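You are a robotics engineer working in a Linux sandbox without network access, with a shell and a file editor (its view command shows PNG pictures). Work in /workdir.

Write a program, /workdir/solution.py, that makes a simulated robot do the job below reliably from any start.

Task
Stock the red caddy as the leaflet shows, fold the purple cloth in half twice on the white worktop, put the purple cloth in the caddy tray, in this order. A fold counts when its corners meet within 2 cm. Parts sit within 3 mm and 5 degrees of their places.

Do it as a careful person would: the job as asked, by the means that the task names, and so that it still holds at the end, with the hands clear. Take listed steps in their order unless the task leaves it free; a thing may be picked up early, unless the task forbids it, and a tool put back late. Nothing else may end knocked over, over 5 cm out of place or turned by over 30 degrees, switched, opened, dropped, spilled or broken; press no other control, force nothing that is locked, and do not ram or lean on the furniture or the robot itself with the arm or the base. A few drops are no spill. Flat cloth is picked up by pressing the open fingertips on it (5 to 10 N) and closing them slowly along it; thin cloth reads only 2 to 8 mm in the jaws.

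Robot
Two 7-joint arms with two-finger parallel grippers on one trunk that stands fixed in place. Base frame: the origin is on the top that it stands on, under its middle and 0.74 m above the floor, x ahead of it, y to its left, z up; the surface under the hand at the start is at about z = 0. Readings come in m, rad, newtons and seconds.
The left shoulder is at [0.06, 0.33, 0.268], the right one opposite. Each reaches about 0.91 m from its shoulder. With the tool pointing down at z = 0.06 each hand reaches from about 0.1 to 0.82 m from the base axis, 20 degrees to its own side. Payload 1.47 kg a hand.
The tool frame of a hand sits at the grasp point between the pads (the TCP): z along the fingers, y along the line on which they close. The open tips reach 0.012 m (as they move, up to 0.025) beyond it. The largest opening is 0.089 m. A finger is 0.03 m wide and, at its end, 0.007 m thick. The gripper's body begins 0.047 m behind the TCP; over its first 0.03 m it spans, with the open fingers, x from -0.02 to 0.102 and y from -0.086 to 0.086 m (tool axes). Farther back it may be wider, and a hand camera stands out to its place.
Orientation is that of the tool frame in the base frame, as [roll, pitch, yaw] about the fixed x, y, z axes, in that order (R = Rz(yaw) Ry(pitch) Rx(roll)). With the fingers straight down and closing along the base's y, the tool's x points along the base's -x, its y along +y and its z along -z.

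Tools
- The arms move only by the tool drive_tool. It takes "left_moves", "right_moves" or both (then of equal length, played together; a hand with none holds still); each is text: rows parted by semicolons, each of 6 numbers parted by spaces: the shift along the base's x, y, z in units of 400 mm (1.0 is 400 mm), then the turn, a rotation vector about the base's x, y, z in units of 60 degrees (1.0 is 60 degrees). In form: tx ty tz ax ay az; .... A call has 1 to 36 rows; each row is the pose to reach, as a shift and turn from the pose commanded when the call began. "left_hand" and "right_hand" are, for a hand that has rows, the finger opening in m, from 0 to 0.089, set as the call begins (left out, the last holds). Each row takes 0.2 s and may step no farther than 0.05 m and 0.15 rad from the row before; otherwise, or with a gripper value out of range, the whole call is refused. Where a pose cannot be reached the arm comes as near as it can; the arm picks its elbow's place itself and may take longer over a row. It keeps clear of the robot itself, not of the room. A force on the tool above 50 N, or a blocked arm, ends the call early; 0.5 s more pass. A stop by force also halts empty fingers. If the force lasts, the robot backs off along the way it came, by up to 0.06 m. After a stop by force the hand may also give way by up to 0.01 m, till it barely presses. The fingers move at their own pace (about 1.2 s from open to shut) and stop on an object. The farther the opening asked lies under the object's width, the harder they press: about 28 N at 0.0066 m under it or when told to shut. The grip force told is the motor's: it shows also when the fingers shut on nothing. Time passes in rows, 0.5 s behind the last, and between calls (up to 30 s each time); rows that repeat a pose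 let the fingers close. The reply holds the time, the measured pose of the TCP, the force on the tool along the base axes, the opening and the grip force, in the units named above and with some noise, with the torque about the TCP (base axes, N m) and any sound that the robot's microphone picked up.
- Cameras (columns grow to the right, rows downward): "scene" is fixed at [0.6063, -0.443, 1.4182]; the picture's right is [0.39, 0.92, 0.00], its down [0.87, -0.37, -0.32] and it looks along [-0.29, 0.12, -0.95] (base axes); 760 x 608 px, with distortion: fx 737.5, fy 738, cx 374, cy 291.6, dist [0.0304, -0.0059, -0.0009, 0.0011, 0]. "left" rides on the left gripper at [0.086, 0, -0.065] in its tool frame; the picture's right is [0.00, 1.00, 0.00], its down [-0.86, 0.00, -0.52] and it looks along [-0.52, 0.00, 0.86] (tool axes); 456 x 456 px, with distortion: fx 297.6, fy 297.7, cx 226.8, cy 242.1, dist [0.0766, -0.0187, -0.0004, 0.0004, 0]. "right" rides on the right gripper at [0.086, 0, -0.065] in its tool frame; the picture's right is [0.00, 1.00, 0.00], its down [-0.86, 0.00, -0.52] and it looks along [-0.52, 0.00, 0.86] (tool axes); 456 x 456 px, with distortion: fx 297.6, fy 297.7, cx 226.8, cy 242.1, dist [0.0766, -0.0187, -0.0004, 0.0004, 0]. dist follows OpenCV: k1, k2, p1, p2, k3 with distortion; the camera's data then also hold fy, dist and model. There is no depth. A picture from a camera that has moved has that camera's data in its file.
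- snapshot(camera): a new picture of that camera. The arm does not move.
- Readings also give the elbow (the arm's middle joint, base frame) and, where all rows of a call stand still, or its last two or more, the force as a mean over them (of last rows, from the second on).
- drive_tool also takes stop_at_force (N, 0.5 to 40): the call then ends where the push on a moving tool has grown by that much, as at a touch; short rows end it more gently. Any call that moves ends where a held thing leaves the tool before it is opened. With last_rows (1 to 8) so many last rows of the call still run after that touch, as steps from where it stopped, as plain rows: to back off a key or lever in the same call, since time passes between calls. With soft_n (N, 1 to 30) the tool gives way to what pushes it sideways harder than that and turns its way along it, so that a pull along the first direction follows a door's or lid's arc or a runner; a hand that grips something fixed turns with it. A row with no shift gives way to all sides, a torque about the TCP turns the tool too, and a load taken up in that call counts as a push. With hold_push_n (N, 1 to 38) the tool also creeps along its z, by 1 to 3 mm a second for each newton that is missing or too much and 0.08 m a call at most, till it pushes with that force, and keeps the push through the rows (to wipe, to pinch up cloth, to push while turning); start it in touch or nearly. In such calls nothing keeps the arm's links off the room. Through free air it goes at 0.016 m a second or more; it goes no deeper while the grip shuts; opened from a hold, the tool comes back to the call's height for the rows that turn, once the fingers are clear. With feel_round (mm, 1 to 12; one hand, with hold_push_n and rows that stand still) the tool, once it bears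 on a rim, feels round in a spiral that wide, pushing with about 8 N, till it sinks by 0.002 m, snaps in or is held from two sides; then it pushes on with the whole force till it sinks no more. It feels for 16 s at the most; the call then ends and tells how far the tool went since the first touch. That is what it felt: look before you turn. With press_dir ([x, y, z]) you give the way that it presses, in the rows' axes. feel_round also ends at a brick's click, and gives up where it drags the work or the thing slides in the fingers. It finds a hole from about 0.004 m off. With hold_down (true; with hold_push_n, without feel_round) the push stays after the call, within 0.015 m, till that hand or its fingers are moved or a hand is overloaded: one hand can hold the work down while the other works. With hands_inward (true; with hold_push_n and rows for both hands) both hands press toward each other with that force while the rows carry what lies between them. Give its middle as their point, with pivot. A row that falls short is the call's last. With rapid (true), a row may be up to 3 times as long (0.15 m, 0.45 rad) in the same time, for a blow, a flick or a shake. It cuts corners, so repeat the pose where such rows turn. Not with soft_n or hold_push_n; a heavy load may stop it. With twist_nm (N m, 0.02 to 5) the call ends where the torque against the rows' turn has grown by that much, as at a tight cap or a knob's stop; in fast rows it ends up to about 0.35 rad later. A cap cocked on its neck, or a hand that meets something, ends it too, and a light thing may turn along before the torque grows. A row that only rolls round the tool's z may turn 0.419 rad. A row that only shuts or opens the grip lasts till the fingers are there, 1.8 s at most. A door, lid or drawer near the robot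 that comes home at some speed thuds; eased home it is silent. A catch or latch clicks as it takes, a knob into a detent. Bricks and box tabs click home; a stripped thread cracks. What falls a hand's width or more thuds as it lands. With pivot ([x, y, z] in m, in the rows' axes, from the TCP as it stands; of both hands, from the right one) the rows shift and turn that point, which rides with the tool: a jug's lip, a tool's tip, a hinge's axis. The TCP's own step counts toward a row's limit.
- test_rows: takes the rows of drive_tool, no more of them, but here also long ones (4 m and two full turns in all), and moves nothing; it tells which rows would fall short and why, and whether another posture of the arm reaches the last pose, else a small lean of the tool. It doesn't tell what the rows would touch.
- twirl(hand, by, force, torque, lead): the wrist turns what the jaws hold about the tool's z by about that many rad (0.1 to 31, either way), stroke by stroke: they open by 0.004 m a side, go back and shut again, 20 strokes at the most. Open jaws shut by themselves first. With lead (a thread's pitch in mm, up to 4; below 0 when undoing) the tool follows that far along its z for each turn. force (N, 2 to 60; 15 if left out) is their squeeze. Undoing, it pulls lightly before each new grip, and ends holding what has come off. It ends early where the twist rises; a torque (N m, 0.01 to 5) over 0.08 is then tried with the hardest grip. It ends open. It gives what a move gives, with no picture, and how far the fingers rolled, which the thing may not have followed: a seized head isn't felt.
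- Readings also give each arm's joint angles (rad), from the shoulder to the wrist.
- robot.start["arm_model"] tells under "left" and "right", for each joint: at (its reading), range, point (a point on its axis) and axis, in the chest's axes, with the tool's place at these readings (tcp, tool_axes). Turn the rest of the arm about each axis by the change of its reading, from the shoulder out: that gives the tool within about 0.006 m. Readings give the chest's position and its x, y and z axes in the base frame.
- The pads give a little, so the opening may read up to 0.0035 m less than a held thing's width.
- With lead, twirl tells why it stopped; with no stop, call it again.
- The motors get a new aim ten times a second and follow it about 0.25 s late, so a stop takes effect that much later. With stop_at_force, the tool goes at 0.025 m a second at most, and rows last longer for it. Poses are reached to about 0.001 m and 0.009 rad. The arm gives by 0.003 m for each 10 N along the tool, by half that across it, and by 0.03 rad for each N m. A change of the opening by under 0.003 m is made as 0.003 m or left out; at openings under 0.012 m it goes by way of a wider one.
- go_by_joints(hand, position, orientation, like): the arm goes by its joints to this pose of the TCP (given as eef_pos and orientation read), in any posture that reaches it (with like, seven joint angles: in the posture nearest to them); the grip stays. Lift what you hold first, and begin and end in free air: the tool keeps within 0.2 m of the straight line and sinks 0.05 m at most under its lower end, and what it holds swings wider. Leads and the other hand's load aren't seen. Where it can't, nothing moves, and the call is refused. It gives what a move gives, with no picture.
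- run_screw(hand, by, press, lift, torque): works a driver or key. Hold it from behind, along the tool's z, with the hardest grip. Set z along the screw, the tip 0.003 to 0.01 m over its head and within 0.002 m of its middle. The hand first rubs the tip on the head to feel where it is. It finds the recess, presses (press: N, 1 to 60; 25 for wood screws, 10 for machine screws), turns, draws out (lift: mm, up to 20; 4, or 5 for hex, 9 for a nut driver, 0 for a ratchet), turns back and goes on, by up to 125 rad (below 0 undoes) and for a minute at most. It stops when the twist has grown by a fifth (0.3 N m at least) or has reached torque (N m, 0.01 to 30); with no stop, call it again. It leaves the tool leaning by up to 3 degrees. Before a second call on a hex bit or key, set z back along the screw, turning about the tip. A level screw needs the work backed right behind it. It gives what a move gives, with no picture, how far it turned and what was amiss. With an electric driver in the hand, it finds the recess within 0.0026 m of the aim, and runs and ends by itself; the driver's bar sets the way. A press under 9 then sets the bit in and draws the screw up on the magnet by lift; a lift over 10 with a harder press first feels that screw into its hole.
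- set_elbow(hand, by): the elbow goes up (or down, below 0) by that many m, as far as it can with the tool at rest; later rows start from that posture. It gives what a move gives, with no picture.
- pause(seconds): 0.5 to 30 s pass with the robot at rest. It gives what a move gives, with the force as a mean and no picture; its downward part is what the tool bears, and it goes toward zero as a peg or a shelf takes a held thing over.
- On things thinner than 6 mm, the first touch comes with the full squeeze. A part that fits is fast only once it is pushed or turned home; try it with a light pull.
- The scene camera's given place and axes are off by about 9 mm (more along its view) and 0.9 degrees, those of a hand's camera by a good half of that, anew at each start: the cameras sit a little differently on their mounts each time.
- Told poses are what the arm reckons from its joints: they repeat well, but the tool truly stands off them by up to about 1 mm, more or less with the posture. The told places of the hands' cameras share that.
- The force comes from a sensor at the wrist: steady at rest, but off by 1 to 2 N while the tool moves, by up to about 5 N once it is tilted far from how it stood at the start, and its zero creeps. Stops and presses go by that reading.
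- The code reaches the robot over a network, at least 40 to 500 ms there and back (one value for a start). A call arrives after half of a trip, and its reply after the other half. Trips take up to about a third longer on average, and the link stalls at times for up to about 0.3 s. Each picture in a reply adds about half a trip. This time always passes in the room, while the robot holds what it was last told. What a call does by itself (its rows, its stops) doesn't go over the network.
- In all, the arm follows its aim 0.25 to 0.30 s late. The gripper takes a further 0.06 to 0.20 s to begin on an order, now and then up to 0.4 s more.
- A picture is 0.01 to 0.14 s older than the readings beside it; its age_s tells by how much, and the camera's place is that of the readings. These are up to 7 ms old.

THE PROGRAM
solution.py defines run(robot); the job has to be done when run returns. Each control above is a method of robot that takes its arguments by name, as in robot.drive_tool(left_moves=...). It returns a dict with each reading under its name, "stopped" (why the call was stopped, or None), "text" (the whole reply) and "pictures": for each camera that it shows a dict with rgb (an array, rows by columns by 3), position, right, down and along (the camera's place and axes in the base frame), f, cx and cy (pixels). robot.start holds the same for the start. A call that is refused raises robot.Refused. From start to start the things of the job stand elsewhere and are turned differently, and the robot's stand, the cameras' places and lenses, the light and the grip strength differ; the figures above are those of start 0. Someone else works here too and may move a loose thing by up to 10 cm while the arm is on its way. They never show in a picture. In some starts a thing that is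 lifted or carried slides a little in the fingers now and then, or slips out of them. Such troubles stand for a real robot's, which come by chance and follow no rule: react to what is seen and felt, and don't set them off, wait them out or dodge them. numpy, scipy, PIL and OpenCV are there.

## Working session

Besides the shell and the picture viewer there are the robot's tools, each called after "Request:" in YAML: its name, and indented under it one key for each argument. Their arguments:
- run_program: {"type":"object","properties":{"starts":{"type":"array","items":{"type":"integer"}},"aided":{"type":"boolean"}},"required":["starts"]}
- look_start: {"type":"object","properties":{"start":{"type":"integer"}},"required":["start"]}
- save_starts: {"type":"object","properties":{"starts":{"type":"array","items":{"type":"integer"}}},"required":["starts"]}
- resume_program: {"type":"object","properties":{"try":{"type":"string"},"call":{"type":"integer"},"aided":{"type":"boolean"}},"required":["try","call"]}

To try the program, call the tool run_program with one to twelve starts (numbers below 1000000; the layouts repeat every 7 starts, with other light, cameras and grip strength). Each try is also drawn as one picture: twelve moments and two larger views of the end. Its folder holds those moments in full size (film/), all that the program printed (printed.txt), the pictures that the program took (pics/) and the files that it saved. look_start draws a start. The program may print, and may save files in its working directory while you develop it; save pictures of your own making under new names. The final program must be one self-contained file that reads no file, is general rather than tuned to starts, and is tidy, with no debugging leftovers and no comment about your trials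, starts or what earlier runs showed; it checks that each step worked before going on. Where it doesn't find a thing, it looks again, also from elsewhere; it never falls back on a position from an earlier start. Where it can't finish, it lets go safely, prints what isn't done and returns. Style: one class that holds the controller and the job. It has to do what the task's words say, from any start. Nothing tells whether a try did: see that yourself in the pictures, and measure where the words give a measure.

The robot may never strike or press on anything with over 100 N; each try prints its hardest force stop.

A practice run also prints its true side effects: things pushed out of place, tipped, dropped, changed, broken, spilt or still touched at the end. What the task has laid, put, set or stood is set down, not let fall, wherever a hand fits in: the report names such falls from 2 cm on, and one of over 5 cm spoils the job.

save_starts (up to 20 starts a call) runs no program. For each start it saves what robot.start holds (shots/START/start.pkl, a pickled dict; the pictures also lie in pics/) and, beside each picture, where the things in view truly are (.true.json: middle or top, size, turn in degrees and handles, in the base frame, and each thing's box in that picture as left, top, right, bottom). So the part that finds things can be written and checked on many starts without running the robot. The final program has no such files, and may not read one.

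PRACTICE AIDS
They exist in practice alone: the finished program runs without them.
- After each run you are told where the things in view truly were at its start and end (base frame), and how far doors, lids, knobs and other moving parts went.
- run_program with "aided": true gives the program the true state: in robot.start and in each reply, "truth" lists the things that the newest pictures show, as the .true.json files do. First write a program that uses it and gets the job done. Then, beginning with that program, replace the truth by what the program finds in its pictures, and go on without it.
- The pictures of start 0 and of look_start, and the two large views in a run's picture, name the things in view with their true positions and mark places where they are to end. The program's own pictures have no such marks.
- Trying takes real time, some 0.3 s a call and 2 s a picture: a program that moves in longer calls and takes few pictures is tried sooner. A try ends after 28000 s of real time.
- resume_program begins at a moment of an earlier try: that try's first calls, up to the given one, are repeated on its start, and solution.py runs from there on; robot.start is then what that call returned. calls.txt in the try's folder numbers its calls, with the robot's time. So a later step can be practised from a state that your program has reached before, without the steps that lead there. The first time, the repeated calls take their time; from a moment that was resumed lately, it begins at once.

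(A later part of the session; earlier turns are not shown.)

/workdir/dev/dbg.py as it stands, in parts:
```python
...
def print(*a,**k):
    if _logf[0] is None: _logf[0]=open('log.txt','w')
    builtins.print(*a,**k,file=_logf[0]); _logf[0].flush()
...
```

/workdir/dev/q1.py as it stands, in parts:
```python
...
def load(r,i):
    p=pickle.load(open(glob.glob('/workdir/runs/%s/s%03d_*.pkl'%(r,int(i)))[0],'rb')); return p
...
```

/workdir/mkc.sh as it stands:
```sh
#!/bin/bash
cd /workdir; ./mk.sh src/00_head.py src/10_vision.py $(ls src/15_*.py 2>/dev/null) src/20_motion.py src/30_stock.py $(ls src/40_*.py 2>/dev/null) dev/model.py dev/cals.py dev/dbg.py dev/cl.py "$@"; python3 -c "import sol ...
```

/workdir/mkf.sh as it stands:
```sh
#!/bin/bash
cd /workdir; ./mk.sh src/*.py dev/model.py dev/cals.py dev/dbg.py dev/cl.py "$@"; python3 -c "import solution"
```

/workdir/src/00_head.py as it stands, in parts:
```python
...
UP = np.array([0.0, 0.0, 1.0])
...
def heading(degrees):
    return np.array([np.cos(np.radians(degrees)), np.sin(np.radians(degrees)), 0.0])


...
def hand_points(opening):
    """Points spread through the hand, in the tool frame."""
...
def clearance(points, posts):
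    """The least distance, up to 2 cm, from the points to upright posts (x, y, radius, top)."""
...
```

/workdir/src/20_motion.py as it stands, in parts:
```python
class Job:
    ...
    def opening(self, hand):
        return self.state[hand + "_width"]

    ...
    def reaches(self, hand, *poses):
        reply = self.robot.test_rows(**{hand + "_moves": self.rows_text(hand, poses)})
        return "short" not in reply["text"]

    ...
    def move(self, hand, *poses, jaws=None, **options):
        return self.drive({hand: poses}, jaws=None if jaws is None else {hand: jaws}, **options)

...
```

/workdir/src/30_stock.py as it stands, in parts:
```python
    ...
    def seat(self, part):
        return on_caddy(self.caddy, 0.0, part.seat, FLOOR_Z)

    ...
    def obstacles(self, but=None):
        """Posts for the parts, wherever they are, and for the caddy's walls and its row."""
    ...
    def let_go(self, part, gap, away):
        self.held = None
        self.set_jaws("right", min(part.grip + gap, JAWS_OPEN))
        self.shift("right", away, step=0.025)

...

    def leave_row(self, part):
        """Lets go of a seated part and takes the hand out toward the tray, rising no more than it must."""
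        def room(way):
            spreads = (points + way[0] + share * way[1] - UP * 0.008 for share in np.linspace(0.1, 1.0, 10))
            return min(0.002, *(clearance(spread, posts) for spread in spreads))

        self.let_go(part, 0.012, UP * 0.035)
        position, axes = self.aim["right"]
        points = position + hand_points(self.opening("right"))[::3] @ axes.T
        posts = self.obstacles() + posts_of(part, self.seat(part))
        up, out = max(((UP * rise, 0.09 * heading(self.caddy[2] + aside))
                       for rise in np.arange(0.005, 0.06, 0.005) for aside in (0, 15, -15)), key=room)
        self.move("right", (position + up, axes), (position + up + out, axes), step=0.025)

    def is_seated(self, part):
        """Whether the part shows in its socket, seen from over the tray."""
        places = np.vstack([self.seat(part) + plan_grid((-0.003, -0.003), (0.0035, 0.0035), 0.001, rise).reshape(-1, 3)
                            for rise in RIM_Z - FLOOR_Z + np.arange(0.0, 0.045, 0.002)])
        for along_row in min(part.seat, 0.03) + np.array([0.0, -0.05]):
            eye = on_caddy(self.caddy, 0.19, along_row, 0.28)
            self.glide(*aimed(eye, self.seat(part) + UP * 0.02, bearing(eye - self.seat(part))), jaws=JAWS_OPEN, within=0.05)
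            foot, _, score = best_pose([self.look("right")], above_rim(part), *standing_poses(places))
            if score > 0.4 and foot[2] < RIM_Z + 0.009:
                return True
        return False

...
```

```bash
cd /workdir; cat dev/dbg.py; cat dev/cl.py; grep -h -B2 -A3 SHORT runs/089_start13[4-9]/log.txt | cut -c1-260 | head -50
```

```text
import pickle, time
np.set_printoptions(precision=4, suppress=True, linewidth=170)
class Spy:
    """wraps the robot: saves every picture with the state, logs stops"""
    def __init__(s,robot,verbose=False):
        s._r=robot; s.Refused=robot.Refused; s.start=dict(robot.start); s.start.setdefault('arm_model',MODEL); s.last=s.start; s.n=0; s.tag=''; s.truth={}; s.verbose=verbose; s.t0=time.time(); s.limit=1e9
        s.note(s.start)
    def note(s,r):
        for t in r.get('truth') or []: s.truth[t['name']]=t
    def __getattr__(s,name):
        f=getattr(s._r,name)
        def call(**kw):
            if time.time()-s.t0>s.limit: raise TimeoutError('dev limit')
            try: r=f(**kw)
            except s.Refused as x:
                print('  REFUSED',name,str(x)[:150]); raise
            if name=='snapshot':
                s.note(r); c=kw['camera']; d=dict(r['pictures'][c]); d['truth']=r.get('truth'); d['tag']=s.tag; d['hand']=c
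                d['state']={k:v for k,v in s.last.items() if k not in('pictures','text','truth','arm_model')}
                d['extra']=s.extra() if 'extra' in s.__dict__ else None
                pickle.dump(d,open(f's{s.n:03d}_{c}.pkl','wb')); s.n+=1
            elif name!='test_rows':
                s.last=r
                far='out of reach' in r['text']
                if far or (r['stopped'] and 'stop_at_force' not in kw) or s.verbose:
                    for h in HANDS:
                        if h+'_moves' in kw or kw.get('hand')==h: print(f"  [{r['time_s']:.1f}] {s.tag} {name} {h} {np.array(r[h+'_eef_pos'])} w {r[h+'_width']} F {r[h+'_ft_force']} q {np.round(r[h+'_joint angles'],2)} {'SHORT' if far else ''} {r['stopped'] or ''}")
                if far and s.verbose is not None: print('     ',[l[:300] for l in r['text'].split('\n') if 'reach' in l])
                for l in r['text'].split('\n'):
                    if any(k in l.lower() for k in('sound','thud','heard','microphone')): print(f"  [{r['time_s']:.1f}] SOUND",l[:200])
            return r
        return call
import builtins
_logf=[None]
def print(*a,**k):
    if _logf[0] is None: _logf[0]=open('log.txt','w')
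    builtins.print(*a,**k,file=_logf[0]); _logf[0].flush()
def brief(v):
    if isinstance(v,SimpleNamespace): return getattr(v,'name','view')
    if isinstance(v,np.ndarray): return str(np.round(v,4)).replace('\n','') if v.shape!=(3,3) else 'yaw%.0f/z%s'%(bearing(np.cross(v[:,1],-UP)),np.round(v[:,2],2)) if v.size<10 else 'arr'
    if isinstance(v,(tuple,list)): return '('+', '.join(brief(x) for x in v)+')' if len(v)<6 else '[%d]'%len(v)
    if isinstance(v,float): return '%.4f'%v
    return str(v)[:60]
def trace(j,spy,names):
    spy.extra=lambda:dict(mount=dict(j.mount),white=dict(j.white),caddy=j.caddy)
    for n in names:
        def mk(n,f):
            def g(*a,**k):
                old=spy.tag; spy.tag=n
                try: r=f(*a,**k)
                except Trouble as e:
                    print(f"[{spy.last['time_s']:.0f}] {n} TROUBLE {str(e)[:90]}"); raise
                finally: spy.tag=old
                print(f"[{spy.last['time_s']:.0f} s{spy.n-1}] {n}",' '.join(brief(x) for x in a if isinstance(x,(SimpleNamespace,str)))[:30],'->',brief(r) if not(isinstance(r,np.ndarray) and r.size>12) else 'arr')
                if n=='survey': print('   ',{k:brief(v) for k,v in j.loose.items()})
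                return r
            return g
        setattr(j,n,mk(n,getattr(j,n)))
def resumed(robot,n):
    spy=Spy(robot); j=Job(spy)
    for h in HANDS: j.white[h],j.mount[h],j.caddy=(np.array(x) for x in CALS[n][h])
    j.stocked=list(PARTS); spy.extra=lambda:dict(mount=dict(j.mount),white=dict(j.white),caddy=j.caddy)
    return spy,j
def scene(spy,tag=''):
    spy.tag=tag; r=spy.snapshot(camera='scene'); return corners(spy,tag)
def corners(spy,tag=''):
    t=spy.truth['purple cloth']; c=np.array(t['own_corners'])
    print(f"[{spy.last['time_s']:.0f} s{spy.n-1}]",tag,np.round(c*1000).astype(int).tolist(),'open',t.get('lies_open'),'top',t.get('top_z')); return c
def hands(j):
    for h in HANDS: print('   ',h,j.pose(h)[0],'w',j.opening(h),'F',j.state[h+'_ft_force'],'q',np.round(j.state[h+'_joint angles'],2))
def pinch(j,hand,point,axes,opening=0.04,push=7):
    j.move(hand,tipped(point+UP*0.015,axes,opening),jaws=opening,rest=2)
    j.move(hand,tipped(point-UP*0.012,axes,opening),step=0.004,stop_at_force=4)
    j.move(hand,j.aim[hand],rest=2,hold_push_n=push)
    j.move(hand,j.aim[hand],jaws=0.0,rest=8,hold_push_n=push)
    print('pinch',hand,j.opening(hand),j.pose(hand)[0])
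def path(j,pts,yl,yr,RL,RR,**k):
    return j.drive({'left':[tipped([x,yl,z],RL) for x,z in pts],'right':[tipped([x,yr,z],RR) for x,z in pts]},**k)
def overview(j,spy,tag):
    j.park('left'); j.swing('right',np.array([0.30,-0.24,0.27]),tool(0,-8)); spy.tag=tag; v=j.look('right'); corners(spy,tag); return v
def lay_forward(j,spy,yl,yr,RL,RR,x0=0.16,x1=0.40,hang=0.28):
    path(j,[(x0,hang+0.05),(x0,hang-0.01)],yl,yr,RL,RR,rest=3); corners(spy,'touch')
    path(j,[((x0+x1)/2,0.11),(x1,0.012)],yl,yr,RL,RR,step=0.02,rest=2)
def release(j,hs=HANDS,w=0.04,up=0.1):
    j.drive({h:[j.aim[h]] for h in hs},jaws={h:w for h in hs})
    j.drive({h:[(j.aim[h][0]+UP*up,j.aim[h][1])] for h in hs},step=0.025)
def taut(j,limit=3.0,step=0.008,most=30):
    for k in range(most):
        d=unit(j.aim['left'][0]-j.aim['right'][0])
        f=(np.array(j.state['right_ft_force'])-j.state['left_ft_force'])@d/2
        if f>limit: break
        j.drive({'left':[(j.aim['left'][0]+d*step/2,j.aim['left'][1])],'right':[(j.aim['right'][0]-d*step/2,j.aim['right'][1])]},rest=2)
    print('taut',np.linalg.norm(j.pose('left')[0]-j.pose('right')[0]),f)
def tip_near(j,hand,at,side,h=0.16):
    """look from straight above at the tip nearest to `at`"""
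    R=tool(side); p=at_height(at+0.015*heading(side),h)-R@CAMERA_AT
    if np.linalg.norm(p-j.aim[hand][0])<0.15 and np.linalg.norm(turn_between(R,j.aim[hand][1]))<1.2: j.move(hand,(p,R),jaws=0.06,rest=1)
    else: j.swing(hand,p,R)
    v=j.look(hand); pl=cloth_plan([v]); ts=tips_of(pl)
    return min(ts,key=lambda t:np.linalg.norm(t.at-at))
def pinch2(j,hand,point,axes,opening=0.04,push=7,slow=False):
    j.move(hand,tipped(point+UP*0.012,axes,opening),jaws=opening,rest=1)
    j.move(hand,tipped(point-UP*0.012,axes,opening),step=0.005,stop_at_force=4)
    j.move(hand,j.aim[hand],rest=2,hold_push_n=push)
    if slow:
        for w in np.arange(opening-0.008,0.011,-0.008): j.move(hand,j.aim[hand],jaws=w,rest=1,hold_push_n=push)
    j.move(hand,j.aim[hand],jaws=0.0,rest=5,hold_push_n=push)
    return j.opening(hand)
def pinch_both(j,spots,opening=0.04,push=7):
    """spots: {hand:(point,axes)}"""
    j.drive({h:[tipped(p+UP*0.012,R,opening)] for h,(p,R) in spots.items()},jaws={h:opening for h in spots},rest=1)
    for h,(p,R) in spots.items():
        j.move(h,tipped(p-UP*0.012,R,opening),step=0.005,stop_at_force=4)
        j.move(h,j.aim[h],rest=2,hold_push_n=push)
        j.move(h,j.aim[h],jaws=0.0,rest=5,hold_push_n=push)
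        print('pinch',h,j.opening(h),j.pose(h)[0]-p)
def gaps(c):
    d=cdist(c,c)*1000; return ' '.join('%d%d:%.0f'%(a,b,d[a,b]) for a in range(4) for b in range(a+1,4))
def pairpath(j,pts,off,RL,RR,**k):
    off=np.array(off)
    return j.drive({'left':[tipped(np.array(p)+off,RL) for p in pts],'right':[tipped(np.array(p)-off,RR) for p in pts]},**k)
def ctrace(j,spy):
    spy.extra=lambda:dict(mount=dict(j.mount),white=dict(j.white),caddy=j.caddy)
    trace(j,spy,['stretch','lay_out','lay_alone','take_flank','fold_first','fold_second','stow','put_down','next_step'])
    vc=j.view_cloth
    def vc2(*a):
        spy.tag='view'; pl=vc(*a)
        if pl is None: print('no plan'); return pl
        q,s=quadrangle(pl); q=q[np.argsort([(-90.0 - bearing(c - q.mean(0))) % 360 for c in q])]
        t='sides %s stray %.0f'%(np.round(np.linalg.norm(q-np.roll(q,-1,0),axis=1)*1000).astype(int),s*1000)
        if 'purple cloth' in spy.truth: c=np.array(spy.truth['purple cloth']['own_corners']); print(f"[{spy.last['time_s']:.0f} s{spy.n-1}] view",str(np.round(c*1000).astype(int).tolist()).replace(' ',''),t,'gaps',np.sort(np.round(cdist(c,c)[np.triu_indices(4,1)]*1000).astype(int))[[0,1,5]])
        else: print(f"[{spy.last['time_s']:.0f} s{spy.n-1}] view",t)
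        return pl
    j.view_cloth=vc2
    ru=j.pinch
    def ru2(g,*a):
        r=ru(g,*a); print('     pinch',*['%s %s yaw %.0f w %.1f'%(h,np.round(j.fingertips(h)*1000).astype(int),yaw_of(j.pose(h)[1]),j.opening(h)*1000) for h in g]); return r
    j.pinch=ru2
    bt=j.best_tip
    def bt2(pl,h,*a):
        t=bt(pl,h,*a)
        if t is None: print('     no tip',h); return t
        c=np.array(spy.truth['purple cloth']['own_corners']) if 'purple cloth' in spy.truth else np.zeros((4,3)); d=np.linalg.norm((c-t.at)[:,:2],axis=1)
        print('     tip',h,t.at[:2],'@%.0f'%bearing(t.out),(t.shares*100).astype(int),'corner %d at %.0f mm'%(d.argmin(),d.min()*1000)); return t
    j.best_tip=bt2
def lview(j,spy,tag):
    j.swing('left',np.array([0.3,-0.2,0.27]),tool(0,-8)); j.set_jaws('left',0.089); spy.tag=tag; v=j.look('left'); print('   ',gaps(corners(spy,tag))); return v
def shots(j,spy,tag,hs=HANDS):
    for h in hs: spy.tag=tag; spy.snapshot(camera=h)
    c=corners(spy,tag); print('    w',[j.opening(h) for h in HANDS],gaps(c))
def ys(spy,tag,cam='left'):
    spy.snapshot(camera=cam); c=np.array(spy.truth['purple cloth']['own_corners']); print(tag,'y',np.round(c[:,1]*1000).astype(int),'x',np.round(c[:,0]*1000).astype(int),'z',np.round(c[:,2]*1000).astype(int),'max %.0f'%(cdist(c,c).max()*1000))
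def edge_x(j,y):
    j.hover('left',*j.fingers_at('left',(0.36,y,0.08),0,0.06),0.06)
    pl=cloth_plan([j.look('left')]); o=pl.outline; return o[np.abs(o[:,1]-y)<0.01][:,0].max()
def trial(j,spy,y,opening,push,stepw,inset=0.013):
    x=edge_x(j,y); h='left'; z=np.zeros(3)
    j.press(h,np.array([x-inset,y,0.0]),0,opening,push,2)
    if stepw:
        for w in np.arange(opening-stepw,0.0115,-stepw): j.shift(h,z,jaws=w,hold_push_n=push)
    j.shift(h,z,jaws=0.0,rest=5,hold_push_n=push); w=j.opening(h)
    spy.tag='%g %g %g w%.1f'%(opening,push,stepw,w*1000); spy.snapshot(camera=h)
    print(spy.n-1,'y %.3f x %.3f'%(y,x),spy.tag,'z %.4f'%j.pose(h)[0][2])
    if x>0.385: j.shift(h,heading(180)*(x-0.378),step=0.005,hold_push_n=3)
    for w in np.arange(0.016,opening+0.006,0.012): j.shift(h,z,jaws=w,rest=1,hold_push_n=5)
    j.shift(h,UP*0.03); print('   ',j.pose(h)[0],j.aim[h][0],j.opening(h))
[240 s27] measure_held crayon view -> True
[247 s27] lower_into_socket crayon -> True
  [251.3]  drive_tool right [0.1712 0.2226 0.1352] w 0.0357 F [-0.1, -0.5, 0.1] q [-0.92 -0.66  2.11  1.76  0.63  1.08  2.33] SHORT 
      ['right hand out of reach, approached as far as the arm can: row 5 (row 5: the arm would meet the other arm; short by 0.022 m and 0.0 rad)']
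  [252.9]  drive_tool right [0.1709 0.2224 0.1351] w 0.0888 F [-0.4, -0.4, 0.0] q [-0.92 -0.66  2.11  1.77  0.63  1.08  2.33] SHORT 
      ['right hand out of reach, approached as far as the arm can: row 1 (row 1: the arm would meet the other arm; short by 0.031 m and 0.0 rad)']
Trying again: the right hand could not get to its place
  [257.1]  drive_tool right [0.171  0.2224 0.1351] w 0.054 F [-0.5, -0.4, 0.0] q [-0.92 -0.66  2.11  1.77  0.63  1.08  2.33] SHORT 
      ['right hand out of reach, approached as far as the arm can: row 1 (row 1: the arm would meet the other arm; short by 0.02 m and 0.0 rad)']
  [258.0]  drive_tool right [0.171  0.2224 0.1351] w 0.054 F [-0.2, -0.2, 0.1] q [-0.92 -0.66  2.11  1.77  0.63  1.08  2.33] SHORT 
      ['right hand out of reach, approached as far as the arm can: row 1 (row 1: the arm would meet the other arm; short by 0.042 m and 0.0 rad)']
STOCKED 268.6 real 239 {'left': [[244.5, 233.0, 212.0], [-0.00331, 0.00262, 0.01456, -0.00189, -0.00406, -0.00501], [0.107, 0.096, 0.0]], 'right': [[226.0, 216.0, 193.0], [-0.0024, -0.00096, -0.00026, -0.00242, 0.00314, -0.00934], [0.107, 0.096, 0.0]]}
[276 s30] view [[198,-319,1],[143,-220,1],[334,-243,1],[223,-389,2]] sides [117 207 226 177] stray 25 gaps [ 74 113 192]
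--
[226 s27] measure_held crayon view -> True
[233 s27] lower_into_socket crayon -> True
  [236.7]  drive_tool right [0.1423 0.2129 0.1352] w 0.0355 F [0.0, 0.2, 0.2] q [-0.84 -0.63  2.08  1.82  0.63  1.07  2.37] SHORT 
      ['right hand out of reach, approached as far as the arm can: row 3 (row 3: the arm would meet the other arm; short by 0.01 m and 0.0 rad)']
  [238.2]  drive_tool right [0.143  0.213  0.1354] w 0.0887 F [0.0, 0.2, 0.2] q [-0.84 -0.63  2.08  1.82  0.63  1.07  2.37] SHORT 
      ['right hand out of reach, approached as far as the arm can: row 1 (row 1: the arm would meet the other arm; short by 0.03 m and 0.0 rad)']
Trying again: the right hand could not get to its place
  [242.1]  drive_tool right [0.143  0.213  0.1354] w 0.0541 F [0.0, 0.2, 0.2] q [-0.84 -0.63  2.08  1.82  0.63  1.07  2.37] SHORT 
      ['right hand out of reach, approached as far as the arm can: row 1 (row 1: the arm would meet the other arm; short by 0.02 m and 0.0 rad)']
  [243.0]  drive_tool right [0.143  0.213  0.1354] w 0.0541 F [0.0, 0.3, 0.3] q [-0.84 -0.63  2.08  1.82  0.63  1.07  2.37] SHORT 
      ['right hand out of reach, approached as far as the arm can: row 1 (row 1: the arm would meet the other arm; short by 0.042 m and 0.0 rad)']
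STOCKED 253.1 real 230 {'left': [[224.0, 208.0, 185.0], [-0.00074, -0.00225, 0.01208, -0.0082, 0.00529, 0.0072], [0.107, 0.095, 0.0]], 'right': [[236.0, 214.0, 188.0], [-0.00273, -0.0013, -0.00226, -0.00996, 0.01007, 0.00617], [0.107, 0.095, 0.0]]}
[260 s30] view [[198,-319,1],[143,-220,1],[334,-242,1],[223,-389,2]] sides [114 206 226 182] stray 24 gaps [ 74 113 192]
```

```bash
cd /workdir; python3 - <<'E'
import pickle,glob
for f in sorted(glob.glob('runs/089_start144/s0*.pkl'))[54:66]:
    d=pickle.load(open(f,'rb'))
    t={x['name']:x for x in d['truth'] or []}
    c=[v for k,v in t.items() if 'caddy' in k]
    print(f[-14:],d['tag'],round(d['state']['time_s']),[ (x.get('middle') or x.get('top'),x.get('turn')) for x in c][:1], [ (k,v.get('middle') or v.get('top')) for k,v in t.items() if 'dye' in k])
E
grep -n -E " 3(6|7|8)[0-9]\.[0-9]" runs/089_start144/calls.txt | cut -c1-220 | head -30; cat dev/pics.py
```

```text
s054_right.pkl stand_up 314 [([0.255, 0.095, 0.004], None)] [('dye can', None)]
s055_right.pkl stand_up 316 [([0.255, 0.095, 0.004], None)] [('dye can', None)]
s056_right.pkl set_in_tray 336 [([0.255, 0.095, 0.004], None)] [('dye can', None)]
s057_right.pkl  346 [([0.255, 0.095, 0.004], None)] [('dye can', None)]
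s058_right.pkl  361 [([0.255, 0.095, 0.004], None)] [('dye can', None)]
s059_right.pkl  384 [([0.319, 0.097, 0.004], None)] [('dye can', None)]
s060_right.pkl  386 [([0.319, 0.097, 0.004], None)] [('dye can', None)]
s061_right.pkl  397 [([0.319, 0.097, 0.004], None)] [('dye can', None)]
s062_right.pkl  400 [([0.319, 0.097, 0.004], None)] [('dye can', None)]
s063_right.pkl  407 [([0.319, 0.097, 0.004], None)] [('dye can', None)]
s064_right.pkl  427 [([0.319, 0.097, 0.004], None)] [('dye can', None)]
s065_right.pkl  444 [([0.319, 0.097, 0.004], None)] [('dye can', None)]
192:192 360.9 s drive_tool
193:193 361.1 s snapshot
194:194 361.9 s test_rows
195:195 366.0 s drive_tool
196:196 369.1 s drive_tool
197:197 370.4 s drive_tool
198:198 371.6 s drive_tool
199:199 373.3 s drive_tool
200:200 382.8 s drive_tool
201:201 383.9 s drive_tool
202:202 384.0 s snapshot
203:203 385.9 s drive_tool
204:204 386.0 s snapshot
205:205 387.8 s drive_tool
206:206 389.1 s drive_tool
import sys,glob,pickle,numpy as np,cv2
# usage: pics.py cols scale run:idx run:idx ...
cols=int(sys.argv[1]); sc=float(sys.argv[2]); ims=[]
for a in sys.argv[3:]:
    if a.endswith(('.png','.jpg')): im=cv2.imread(a); lab=a[-18:]
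    else:
        r,i=a.split(':'); f=glob.glob('/workdir/runs/%s/s%03d_*.pkl'%(r,int(i)))[0]; p=pickle.load(open(f,'rb')); im=np.ascontiguousarray(np.array(p['rgb'])[...,::-1]); lab='%s %s %s'%(r[-7:],i,p['tag'])
    im=cv2.resize(im,None,fx=sc*456/im.shape[0],fy=sc*456/im.shape[0],interpolation=cv2.INTER_AREA); cv2.putText(im,lab,(3,12),0,0.4,(0,255,255),1); ims.append(im)
h=max(i.shape[0] for i in ims); w=max(i.shape[1] for i in ims); o=np.zeros((h*((len(ims)-1)//cols+1),w*cols,3),np.uint8)
for k,i in enumerate(ims): o[k//cols*h:k//cols*h+i.shape[0],k%cols*w:k%cols*w+i.shape[1]]=i
cv2.imwrite('/workdir/v/a.png',o)
```

```bash
cd /workdir; python3 dev/pics.py 3 0.9 089_start144:57 089_start144:58 089_start144:59 089_start144:60 089_start144:61 runs/089_start144/film/$(ls runs/089_start144/film | sed -n 6p); ls runs/089_start144/film; cat runs/089_start144/printed.txt | head -20; python3 - <<'E'
import pickle
for i in (57,58,59,60):
    d=pickle.load(open('/workdir/runs/089_start144/s%03d_right.pkl'%i,'rb')); s=d['state']; print(s['right_eef_pos'],s['right_orientation'],s['right_joint angles'],s['right_elbow'],s['stopped'])
E
```

```text
00_0s.png
01_40s.png
02_73s.png
03_120s.png
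04_152s.png
05_223s.png
06_277s.png
07_386s.png
08_484s.png
09_667s.png
10_781s.png
11_904s.png
[0.2439, 0.0756, 0.1832] [3.142, 0.003, 0.358] [1.396, -0.028, -0.251, 2.206, -0.005, 0.963, 0.791] [0.08, -0.29, 0.5619] None
[0.1732, 0.0574, 0.1764] [-3.14, 0.002, -1.993] [1.539, -0.161, -0.246, 2.367, -0.051, 0.93, -2.964] [0.0729, -0.3272, 0.5651] None
[0.2073, 0.0579, 0.223] [3.14, 0.093, 0.004] [1.211, -0.147, -0.044, 2.21, 0.087, 1.117, 1.126] [0.065, -0.322, 0.5661] None
[0.2093, 0.0313, 0.2246] [3.14, 0.112, -0.251] [1.166, -0.239, -0.044, 2.3, 0.112, 1.107, 1.325] [0.0548, -0.3481, 0.565] None
```

View /workdir/v/a.png

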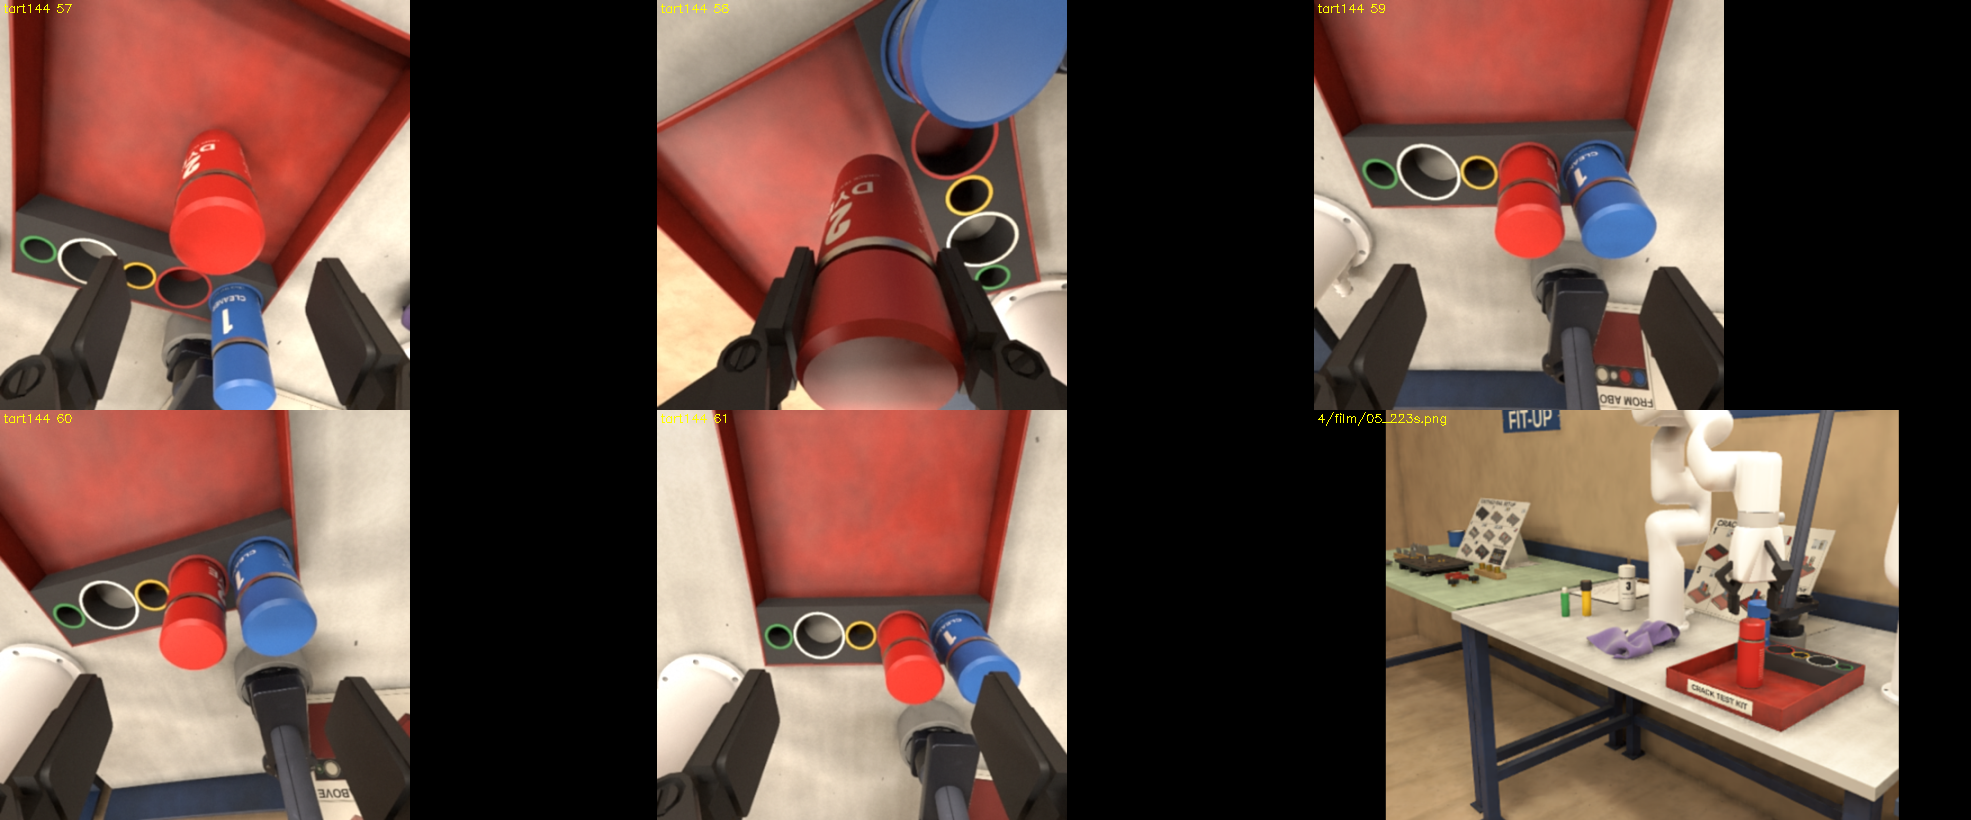

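```bash
cd /workdir; python3 - <<'E'
s=open('src/30_stock.py').read()
a=s.index('    def leave_row'); b=s.index('    def is_seated')
s=s[:a]+'''    def leave_row(self, part):
        """Lets go of a seated part and takes the hand up and out toward the tray, on a roomy way that the arm can go."""
        def room(way):
            spreads = (points + way[0] + share * way[1] - UP * 0.008 for share in np.linspace(0.1, 1.0, 10))
            return min(0.012, *(clearance(spread, posts) for spread in spreads))

        self.let_go(part, 0.012, UP * 0.035)
        self.loose[part.name] = (self.seat(part) + UP * 0.005, UP)
        position, axes = self.aim["right"]
        points, posts = position + hand_points(self.opening("right"))[::3] @ axes.T, self.obstacles()
        ways = sorted(((UP * rise, 0.09 * heading(self.caddy[2] + aside))
                       for rise in np.arange(0.005, 0.07, 0.01) for aside in (0, -20)), key=room, reverse=True)
        paths = [[(position + up, axes), (position + up, axes), (position + up + out, axes)] for up, out in ways]
        self.move("right", *next((path for path in paths if self.reaches("right", *path)), paths[0]), step=0.025)

'''+s[b:]
open('src/30_stock.py','w').write(s)
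E
cat > dev/p6.py <<'E'
KINDS={146:dict(w=0.089,dy=-0.001,rw=0.06),147:dict(w=0.089,dy=-0.0025,rw=0.06),148:dict(w=0.089,dy=-0.004,rw=0.06),149:dict(w=0.089,dy=-0.0055,rw=0.06),
150:dict(w=0.089,dy=-0.007,rw=0.06),151:dict(w=0.085,dy=-0.003,rw=0.06),152:dict(w=0.085,dy=-0.0045,rw=0.06),153:dict(w=0.085,dy=-0.0015,rw=0.06),
154:dict(w=0.089,dy=-0.003,rw=0.068),155:dict(w=0.089,dy=-0.003,rw=0.052),156:dict(w=0.089,dy=-0.003,rw=0.0415),157:dict(w=0.089,dy=-0.003,rw=0.076,rdy=-0.002)}
E
./mkf.sh dev/p6.py dev/f6.py
```

```text
(no output)
```

Request:
run_program:
  starts: [146,147,148,149,150,151,152,153,154,155,156,157]
  aided: true

```text
start 146: the program ran to its end; ended at 808 s after 402 calls; force stops 0; side effects: none; picture: runs/090_start146/film.png
truly, at the start (base frame, m): cleaner can middle [0.228, -0.463, 0.067], turned 131.0 degrees; dye can middle [0.075, -0.676, 0.067], turned 136.0 degrees; developer can middle [0.033, -0.518, 0.067], turned 167.0 degrees; pocket lamp middle [0.115, -0.518, 0.052], turned 96.0 degrees; marking crayon middle [0.355, -0.521, 0.043], turned 116.0 degrees; purple cloth middle [0.227, -0.266, 0.019], its own corners [[0.198, -0.319, 0.001], [0.143, -0.22, 0.001], [0.334, -0.242, 0.001], [0.223, -0.389, 0.002]], 28% lying open; white worktop top [0.044, -0.24, 0.0], turned 90.0 degrees; caddy tray top [0.254, 0.095, 0.004], turned 90.0 degrees; clipboard middle [-0.148, -0.73, 0.009], turned 94.0 degrees; red caddy middle [0.217, 0.095, 0.021], turned 90.0 degrees
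truly, at the end (base frame, m): cleaner can middle [0.108, -0.003, 0.071], turned 124.0 degrees; dye can middle [0.109, 0.06, 0.071], turned -33.0 degrees; developer can middle [0.109, 0.158, 0.071], turned -24.0 degrees; pocket lamp middle [0.109, 0.11, 0.056], turned -106.0 degrees; marking crayon middle [0.109, 0.206, 0.047], turned 68.0 degrees; purple cloth middle [0.308, -0.228, 0.005], its own corners [[0.386, -0.306, 0.006], [0.392, -0.282, 0.001], [0.396, -0.277, 0.002], [0.394, -0.291, 0.004]], 27% lying open; white worktop top [0.044, -0.24, 0.0], turned 90.0 degrees; caddy tray top [0.255, 0.096, 0.004], turned 90.0 degrees; red caddy middle [0.218, 0.096, 0.021], turned 90.0 degrees

start 147: the program ran to its end; ended at 482 s after 251 calls; force stops 0; side effects: none; picture: runs/090_start147/film.png
truly, at the start (base frame, m): cleaner can middle [0.195, -0.527, 0.067], turned 83.0 degrees; dye can middle [0.066, -0.681, 0.067], turned 103.0 degrees; developer can middle [0.158, -0.412, 0.067], turned 142.0 degrees; pocket lamp middle [0.325, -0.622, 0.052], turned 75.0 degrees; marking crayon middle [0.267, -0.491, 0.043], turned 96.0 degrees; purple cloth middle [0.227, -0.266, 0.019], its own corners [[0.198, -0.319, 0.001], [0.143, -0.22, 0.001], [0.334, -0.242, 0.001], [0.223, -0.389, 0.002]], 28% lying open; white worktop top [0.044, -0.24, 0.0], turned 90.0 degrees; caddy tray top [0.254, 0.095, 0.004], turned 90.0 degrees; red caddy middle [0.217, 0.095, 0.021], turned 90.0 degrees; clipboard middle [-0.148, -0.73, 0.009], turned 94.0 degrees
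truly, at the end (base frame, m): cleaner can middle [0.107, -0.003, 0.071], turned 157.0 degrees; dye can middle [0.109, 0.059, 0.071], turned -84.0 degrees; developer can middle [0.109, 0.157, 0.071], turned -106.0 degrees; pocket lamp middle [0.108, 0.108, 0.056], turned -154.0 degrees; marking crayon middle [0.108, 0.204, 0.047], turned 55.0 degrees; purple cloth middle [0.309, -0.227, 0.005], its own corners [[0.39, -0.307, 0.002], [0.389, -0.282, 0.001], [0.395, -0.279, 0.001], [0.396, -0.287, 0.005]], 27% lying open; white worktop top [0.044, -0.24, 0.0], turned 90.0 degrees; caddy tray top [0.254, 0.095, 0.004], turned 90.0 degrees; red caddy middle [0.217, 0.095, 0.021], turned 90.0 degrees

start 148: the program ran to its end; ended at 784 s after 461 calls; force stops 0; side effects: none; picture: runs/090_start148/film.png
truly, at the start (base frame, m): cleaner can middle [0.162, -0.429, 0.067], turned 122.0 degrees; dye can middle [0.072, -0.643, 0.067], turned 143.0 degrees; developer can middle [-0.009, -0.491, 0.067], turned 146.0 degrees; pocket lamp middle [0.207, -0.605, 0.052], turned 119.0 degrees; marking crayon middle [0.259, -0.405, 0.043], turned 79.0 degrees; purple cloth middle [0.227, -0.266, 0.019], its own corners [[0.198, -0.319, 0.001], [0.143, -0.22, 0.001], [0.334, -0.243, 0.001], [0.223, -0.389, 0.002]], 28% lying open; white worktop top [0.044, -0.24, 0.0], turned 90.0 degrees; caddy tray top [0.255, 0.095, 0.004], turned 90.0 degrees; red caddy middle [0.217, 0.095, 0.021], turned 90.0 degrees; clipboard middle [-0.148, -0.73, 0.009], turned 94.0 degrees
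truly, at the end (base frame, m): cleaner can middle [0.107, -0.002, 0.071], turned 132.0 degrees; dye can middle [0.108, 0.058, 0.071], turned 174.0 degrees; developer can middle [0.107, 0.156, 0.071], turned -87.0 degrees; pocket lamp middle [0.108, 0.108, 0.056], turned -86.0 degrees; marking crayon middle [0.108, 0.204, 0.047], turned -97.0 degrees; purple cloth middle [0.31, -0.225, 0.005], its own corners [[0.398, -0.289, 0.008], [0.391, -0.284, 0.001], [0.397, -0.277, 0.001], [0.398, -0.285, 0.01]], 26% lying open; white worktop top [0.044, -0.24, 0.0], turned 90.0 degrees; caddy tray top [0.255, 0.095, 0.004], turned 90.0 degrees; red caddy middle [0.217, 0.095, 0.021], turned 90.0 degrees

start 149: the program ran to its end; ended at 521 s after 290 calls; force stops 0; side effects: none; picture: runs/090_start149/film.png
truly, at the start (base frame, m): cleaner can middle [0.177, -0.435, 0.067], turned 121.0 degrees; dye can middle [0.081, -0.662, 0.067], turned 121.0 degrees; developer can middle [0.086, -0.477, 0.067], turned 155.0 degrees; pocket lamp middle [0.163, -0.543, 0.052], turned 89.0 degrees; marking crayon middle [0.228, -0.609, 0.043], turned 125.0 degrees; purple cloth middle [0.227, -0.266, 0.019], its own corners [[0.198, -0.319, 0.001], [0.143, -0.22, 0.001], [0.334, -0.243, 0.001], [0.223, -0.389, 0.002]], 28% lying open; white worktop top [0.044, -0.24, 0.0], turned 90.0 degrees; caddy tray top [0.255, 0.095, 0.004], turned 90.0 degrees; clipboard middle [-0.148, -0.73, 0.009], turned 94.0 degrees; red caddy middle [0.217, 0.095, 0.021], turned 90.0 degrees
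truly, at the end (base frame, m): cleaner can middle [0.109, -0.003, 0.071], turned 160.0 degrees; dye can middle [0.108, 0.059, 0.071], turned -23.0 degrees; developer can middle [0.109, 0.156, 0.071], turned -53.0 degrees; pocket lamp middle [0.108, 0.108, 0.056], turned -126.0 degrees; marking crayon middle [0.108, 0.204, 0.047], turned 109.0 degrees; purple cloth middle [0.307, -0.226, 0.005], its own corners [[0.398, -0.29, 0.006], [0.372, -0.301, 0.001], [0.382, -0.293, 0.001], [0.401, -0.271, 0.002]], 27% lying open; white worktop top [0.044, -0.24, 0.0], turned 90.0 degrees; caddy tray top [0.255, 0.095, 0.004], turned 90.0 degrees; red caddy middle [0.217, 0.095, 0.021], turned 90.0 degrees

start 150: the program ran to its end; ended at 633 s after 332 calls; force stops 0; side effects: none; picture: runs/090_start150/film.png
truly, at the start (base frame, m): cleaner can middle [0.204, -0.557, 0.067], turned 148.0 degrees; dye can middle [0.108, -0.674, 0.067], turned 88.0 degrees; developer can middle [0.174, -0.39, 0.067], turned 120.0 degrees; pocket lamp middle [0.205, -0.682, 0.052], turned 96.0 degrees; marking crayon middle [0.367, -0.449, 0.043], turned 64.0 degrees; purple cloth middle [0.227, -0.266, 0.019], its own corners [[0.198, -0.319, 0.001], [0.143, -0.22, 0.001], [0.334, -0.242, 0.001], [0.223, -0.389, 0.002]], 28% lying open; white worktop top [0.044, -0.24, 0.0], turned 90.0 degrees; caddy tray top [0.254, 0.095, 0.004], turned 90.0 degrees; clipboard middle [-0.148, -0.73, 0.009], turned 94.0 degrees
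truly, at the end (base frame, m): cleaner can middle [0.108, -0.003, 0.071], turned -137.0 degrees; dye can middle [0.109, 0.057, 0.071], turned -111.0 degrees; developer can middle [0.109, 0.156, 0.071], turned -71.0 degrees; pocket lamp middle [0.108, 0.108, 0.056], turned -109.0 degrees; marking crayon middle [0.107, 0.204, 0.047], turned 6.0 degrees; purple cloth middle [0.307, -0.226, 0.005], its own corners [[0.4, -0.289, 0.008], [0.372, -0.292, 0.003], [0.378, -0.271, 0.01], [0.403, -0.27, 0.003]], 27% lying open; white worktop top [0.044, -0.24, 0.0], turned 90.0 degrees; caddy tray top [0.255, 0.095, 0.004], turned 90.0 degrees; red caddy middle [0.217, 0.095, 0.021], turned 90.0 degrees

start 151: the program ran to its end; ended at 514 s after 252 calls; force stops 0; side effects: none; picture: runs/090_start151/film.png
truly, at the start (base frame, m): cleaner can middle [0.342, -0.459, 0.067], turned 99.0 degrees; dye can middle [0.081, -0.7, 0.067], turned 114.0 degrees; developer can middle [0.011, -0.541, 0.067], turned 148.0 degrees; pocket lamp middle [0.145, -0.571, 0.052], turned 84.0 degrees; marking crayon middle [0.195, -0.607, 0.043], turned 69.0 degrees; purple cloth middle [0.227, -0.266, 0.019], its own corners [[0.198, -0.319, 0.001], [0.143, -0.22, 0.001], [0.334, -0.242, 0.001], [0.223, -0.389, 0.002]], 28% lying open; white worktop top [0.044, -0.24, 0.0], turned 90.0 degrees; caddy tray top [0.254, 0.095, 0.004], turned 90.0 degrees; clipboard middle [-0.148, -0.73, 0.009], turned 94.0 degrees; red caddy middle [0.217, 0.095, 0.021], turned 90.0 degrees
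truly, at the end (base frame, m): cleaner can middle [0.109, -0.002, 0.071], turned 142.0 degrees; dye can middle [0.108, 0.058, 0.071], turned -76.0 degrees; developer can middle [0.107, 0.157, 0.071], turned -31.0 degrees; pocket lamp middle [0.108, 0.108, 0.056], turned -122.0 degrees; marking crayon middle [0.107, 0.205, 0.047], turned 53.0 degrees; purple cloth middle [0.31, -0.227, 0.005], its own corners [[0.392, -0.302, 0.006], [0.393, -0.281, 0.001], [0.397, -0.277, 0.001], [0.398, -0.285, 0.008]], 27% lying open; white worktop top [0.044, -0.24, 0.0], turned 90.0 degrees; caddy tray top [0.254, 0.095, 0.004], turned 90.0 degrees; red caddy middle [0.217, 0.095, 0.021], turned 90.0 degrees

start 152: the program ran to its end; ended at 486 s after 253 calls; force stops 0; side effects: none; picture: runs/090_start152/film.png
truly, at the start (base frame, m): cleaner can middle [0.207, -0.451, 0.067], turned 92.0 degrees; dye can middle [0.094, -0.624, 0.067], turned 150.0 degrees; developer can middle [0.216, -0.559, 0.067], turned 143.0 degrees; pocket lamp middle [0.243, -0.643, 0.052], turned 64.0 degrees; marking crayon middle [0.339, -0.518, 0.043], turned 58.0 degrees; purple cloth middle [0.227, -0.266, 0.019], its own corners [[0.198, -0.319, 0.001], [0.143, -0.22, 0.001], [0.334, -0.242, 0.001], [0.223, -0.389, 0.002]], 28% lying open; white worktop top [0.044, -0.24, 0.0], turned 90.0 degrees; caddy tray top [0.254, 0.095, 0.004], turned 90.0 degrees; clipboard middle [-0.148, -0.73, 0.009], turned 94.0 degrees; red caddy middle [0.217, 0.095, 0.021], turned 90.0 degrees
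truly, at the end (base frame, m): cleaner can middle [0.108, -0.002, 0.071], turned 148.0 degrees; dye can middle [0.108, 0.057, 0.071], turned -43.0 degrees; developer can middle [0.109, 0.156, 0.071], turned -84.0 degrees; pocket lamp middle [0.108, 0.108, 0.056], turned -152.0 degrees; marking crayon middle [0.108, 0.205, 0.047], turned 14.0 degrees; purple cloth middle [0.309, -0.226, 0.005], its own corners [[0.388, -0.305, 0.003], [0.39, -0.282, 0.002], [0.395, -0.279, 0.001], [0.395, -0.289, 0.006]], 26% lying open; white worktop top [0.044, -0.24, 0.0], turned 90.0 degrees; caddy tray top [0.255, 0.095, 0.004], turned 90.0 degrees; red caddy middle [0.217, 0.095, 0.021], turned 90.0 degrees

start 153: the program ran to its end; ended at 485 s after 253 calls; force stops 0; side effects: none; picture: runs/090_start153/film.png
truly, at the start (base frame, m): cleaner can middle [0.228, -0.463, 0.067], turned 131.0 degrees; dye can middle [0.075, -0.676, 0.067], turned 136.0 degrees; developer can middle [0.033, -0.518, 0.067], turned 167.0 degrees; pocket lamp middle [0.115, -0.518, 0.052], turned 96.0 degrees; marking crayon middle [0.355, -0.521, 0.043], turned 116.0 degrees; purple cloth middle [0.227, -0.266, 0.019], its own corners [[0.198, -0.319, 0.001], [0.143, -0.22, 0.001], [0.334, -0.242, 0.001], [0.223, -0.389, 0.002]], 28% lying open; white worktop top [0.044, -0.24, 0.0], turned 90.0 degrees; caddy tray top [0.254, 0.095, 0.004], turned 90.0 degrees; clipboard middle [-0.148, -0.73, 0.009], turned 94.0 degrees; red caddy middle [0.217, 0.095, 0.021], turned 90.0 degrees
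truly, at the end (base frame, m): cleaner can middle [0.107, -0.003, 0.071], turned -172.0 degrees; dye can middle [0.107, 0.057, 0.071], turned -53.0 degrees; developer can middle [0.108, 0.158, 0.071], turned -23.0 degrees; pocket lamp middle [0.107, 0.108, 0.056], turned -107.0 degrees; marking crayon middle [0.108, 0.204, 0.047], turned 68.0 degrees; purple cloth middle [0.31, -0.226, 0.005], its own corners [[0.39, -0.308, 0.004], [0.391, -0.282, 0.001], [0.397, -0.278, 0.001], [0.399, -0.288, 0.008]], 27% lying open; white worktop top [0.044, -0.24, 0.0], turned 90.0 degrees; caddy tray top [0.255, 0.095, 0.004], turned 90.0 degrees; red caddy middle [0.217, 0.095, 0.021], turned 90.0 degrees

start 154: the program ran to its end; ended at 643 s after 302 calls; force stops 0; side effects: none; picture: runs/090_start154/film.png
truly, at the start (base frame, m): cleaner can middle [0.195, -0.527, 0.067], turned 83.0 degrees; dye can middle [0.066, -0.681, 0.067], turned 103.0 degrees; developer can middle [0.158, -0.412, 0.067], turned 142.0 degrees; pocket lamp middle [0.324, -0.622, 0.052], turned 75.0 degrees; marking crayon middle [0.267, -0.491, 0.043], turned 96.0 degrees; purple cloth middle [0.227, -0.266, 0.019], its own corners [[0.198, -0.319, 0.001], [0.143, -0.22, 0.001], [0.334, -0.243, 0.001], [0.223, -0.389, 0.002]], 28% lying open; white worktop top [0.044, -0.24, 0.0], turned 90.0 degrees; caddy tray top [0.255, 0.095, 0.004], turned 90.0 degrees; clipboard middle [-0.148, -0.73, 0.009], turned 94.0 degrees; red caddy middle [0.217, 0.095, 0.021], turned 90.0 degrees
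truly, at the end (base frame, m): cleaner can middle [0.107, -0.002, 0.071], turned 138.0 degrees; dye can middle [0.108, 0.058, 0.071], turned -84.0 degrees; developer can middle [0.107, 0.157, 0.071], turned -106.0 degrees; pocket lamp middle [0.108, 0.108, 0.056], turned -153.0 degrees; marking crayon middle [0.107, 0.204, 0.047], turned 55.0 degrees; purple cloth middle [0.311, -0.223, 0.005], its own corners [[0.401, -0.289, 0.007], [0.388, -0.287, 0.001], [0.395, -0.28, 0.001], [0.403, -0.279, 0.008]], 26% lying open; white worktop top [0.044, -0.24, 0.0], turned 90.0 degrees; caddy tray top [0.255, 0.095, 0.004], turned 90.0 degrees; red caddy middle [0.217, 0.095, 0.021], turned 90.0 degrees

start 155: the program ran to its end; ended at 534 s after 258 calls; force stops 0; side effects: none; picture: runs/090_start155/film.png
truly, at the start (base frame, m): cleaner can middle [0.162, -0.429, 0.067], turned 122.0 degrees; dye can middle [0.072, -0.643, 0.067], turned 143.0 degrees; developer can middle [-0.009, -0.491, 0.067], turned 146.0 degrees; pocket lamp middle [0.207, -0.605, 0.052], turned 119.0 degrees; marking crayon middle [0.259, -0.405, 0.043], turned 79.0 degrees; purple cloth middle [0.227, -0.266, 0.019], its own corners [[0.198, -0.319, 0.001], [0.143, -0.22, 0.001], [0.334, -0.243, 0.001], [0.223, -0.389, 0.002]], 28% lying open; white worktop top [0.044, -0.24, 0.0], turned 90.0 degrees; caddy tray top [0.255, 0.095, 0.004], turned 90.0 degrees; red caddy middle [0.217, 0.095, 0.021], turned 90.0 degrees; clipboard middle [-0.148, -0.73, 0.009], turned 94.0 degrees
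truly, at the end (base frame, m): cleaner can middle [0.107, -0.003, 0.071], turned 177.0 degrees; dye can middle [0.107, 0.058, 0.071], turned -46.0 degrees; developer can middle [0.107, 0.157, 0.071], turned -65.0 degrees; pocket lamp middle [0.108, 0.108, 0.056], turned -96.0 degrees; marking crayon middle [0.107, 0.205, 0.047], turned 24.0 degrees; purple cloth middle [0.312, -0.226, 0.006], its own corners [[0.393, -0.306, 0.002], [0.393, -0.283, 0.001], [0.397, -0.279, 0.001], [0.398, -0.287, 0.006]], 26% lying open; white worktop top [0.044, -0.24, 0.0], turned 90.0 degrees; caddy tray top [0.255, 0.095, 0.004], turned 90.0 degrees; red caddy middle [0.217, 0.095, 0.021], turned 90.0 degrees

start 156: the program ran to its end; ended at 393 s after 173 calls; force stops 0; side effects: none; picture: runs/090_start156/film.png
truly, at the start (base frame, m): cleaner can middle [0.177, -0.435, 0.067], turned 121.0 degrees; dye can middle [0.081, -0.662, 0.067], turned 121.0 degrees; developer can middle [0.086, -0.477, 0.067], turned 155.0 degrees; pocket lamp middle [0.163, -0.543, 0.052], turned 89.0 degrees; marking crayon middle [0.228, -0.609, 0.043], turned 125.0 degrees; purple cloth middle [0.227, -0.266, 0.019], its own corners [[0.198, -0.319, 0.001], [0.143, -0.22, 0.001], [0.334, -0.243, 0.001], [0.223, -0.389, 0.002]], 28% lying open; white worktop top [0.044, -0.24, 0.0], turned 90.0 degrees; caddy tray top [0.255, 0.095, 0.004], turned 90.0 degrees; clipboard middle [-0.148, -0.73, 0.009], turned 94.0 degrees; red caddy middle [0.217, 0.095, 0.021], turned 90.0 degrees
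truly, at the end (base frame, m): cleaner can middle [0.108, -0.004, 0.071], turned 160.0 degrees; dye can middle [0.108, 0.058, 0.071], turned -69.0 degrees; developer can middle [0.108, 0.157, 0.071], turned -58.0 degrees; pocket lamp middle [0.107, 0.108, 0.056], turned -123.0 degrees; marking crayon middle [0.108, 0.205, 0.047], turned 109.0 degrees; purple cloth middle [0.329, -0.234, -0.009], its own corners [[0.19, -0.396, 0.001], [0.228, -0.104, 0.001], [0.41, -0.077, -0.072], [0.424, -0.379, -0.087]], 70% lying open; white worktop top [0.044, -0.24, 0.0], turned 90.0 degrees; caddy tray top [0.255, 0.095, 0.004], turned 90.0 degrees; red caddy middle [0.217, 0.095, 0.021], turned 90.0 degrees

start 157: the program ran to its end; ended at 728 s after 372 calls; force stops 0; side effects: none; picture: runs/090_start157/film.png
truly, at the start (base frame, m): cleaner can middle [0.204, -0.557, 0.067], turned 148.0 degrees; dye can middle [0.108, -0.674, 0.067], turned 88.0 degrees; developer can middle [0.174, -0.39, 0.067], turned 120.0 degrees; pocket lamp middle [0.205, -0.682, 0.052], turned 96.0 degrees; marking crayon middle [0.367, -0.449, 0.043], turned 64.0 degrees; purple cloth middle [0.227, -0.266, 0.019], its own corners [[0.198, -0.319, 0.001], [0.143, -0.22, 0.001], [0.334, -0.242, 0.001], [0.223, -0.389, 0.002]], 28% lying open; white worktop top [0.044, -0.24, 0.0], turned 90.0 degrees; caddy tray top [0.254, 0.095, 0.004], turned 90.0 degrees; red caddy middle [0.217, 0.095, 0.021], turned 90.0 degrees; clipboard middle [-0.148, -0.73, 0.009], turned 94.0 degrees
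truly, at the end (base frame, m): cleaner can middle [0.107, -0.004, 0.071], turned -138.0 degrees; dye can middle [0.109, 0.058, 0.071], turned -106.0 degrees; developer can middle [0.108, 0.157, 0.071], turned -128.0 degrees; pocket lamp middle [0.109, 0.108, 0.056], turned -112.0 degrees; marking crayon middle [0.107, 0.205, 0.047], turned 15.0 degrees; purple cloth middle [0.312, -0.224, 0.005], its own corners [[0.403, -0.286, 0.004], [0.393, -0.284, 0.001], [0.395, -0.279, 0.001], [0.403, -0.279, 0.009]], 26% lying open; white worktop top [0.044, -0.24, 0.0], turned 90.0 degrees; caddy tray top [0.255, 0.095, 0.004], turned 90.0 degrees; red caddy middle [0.217, 0.095, 0.021], turned 90.0 degrees
```

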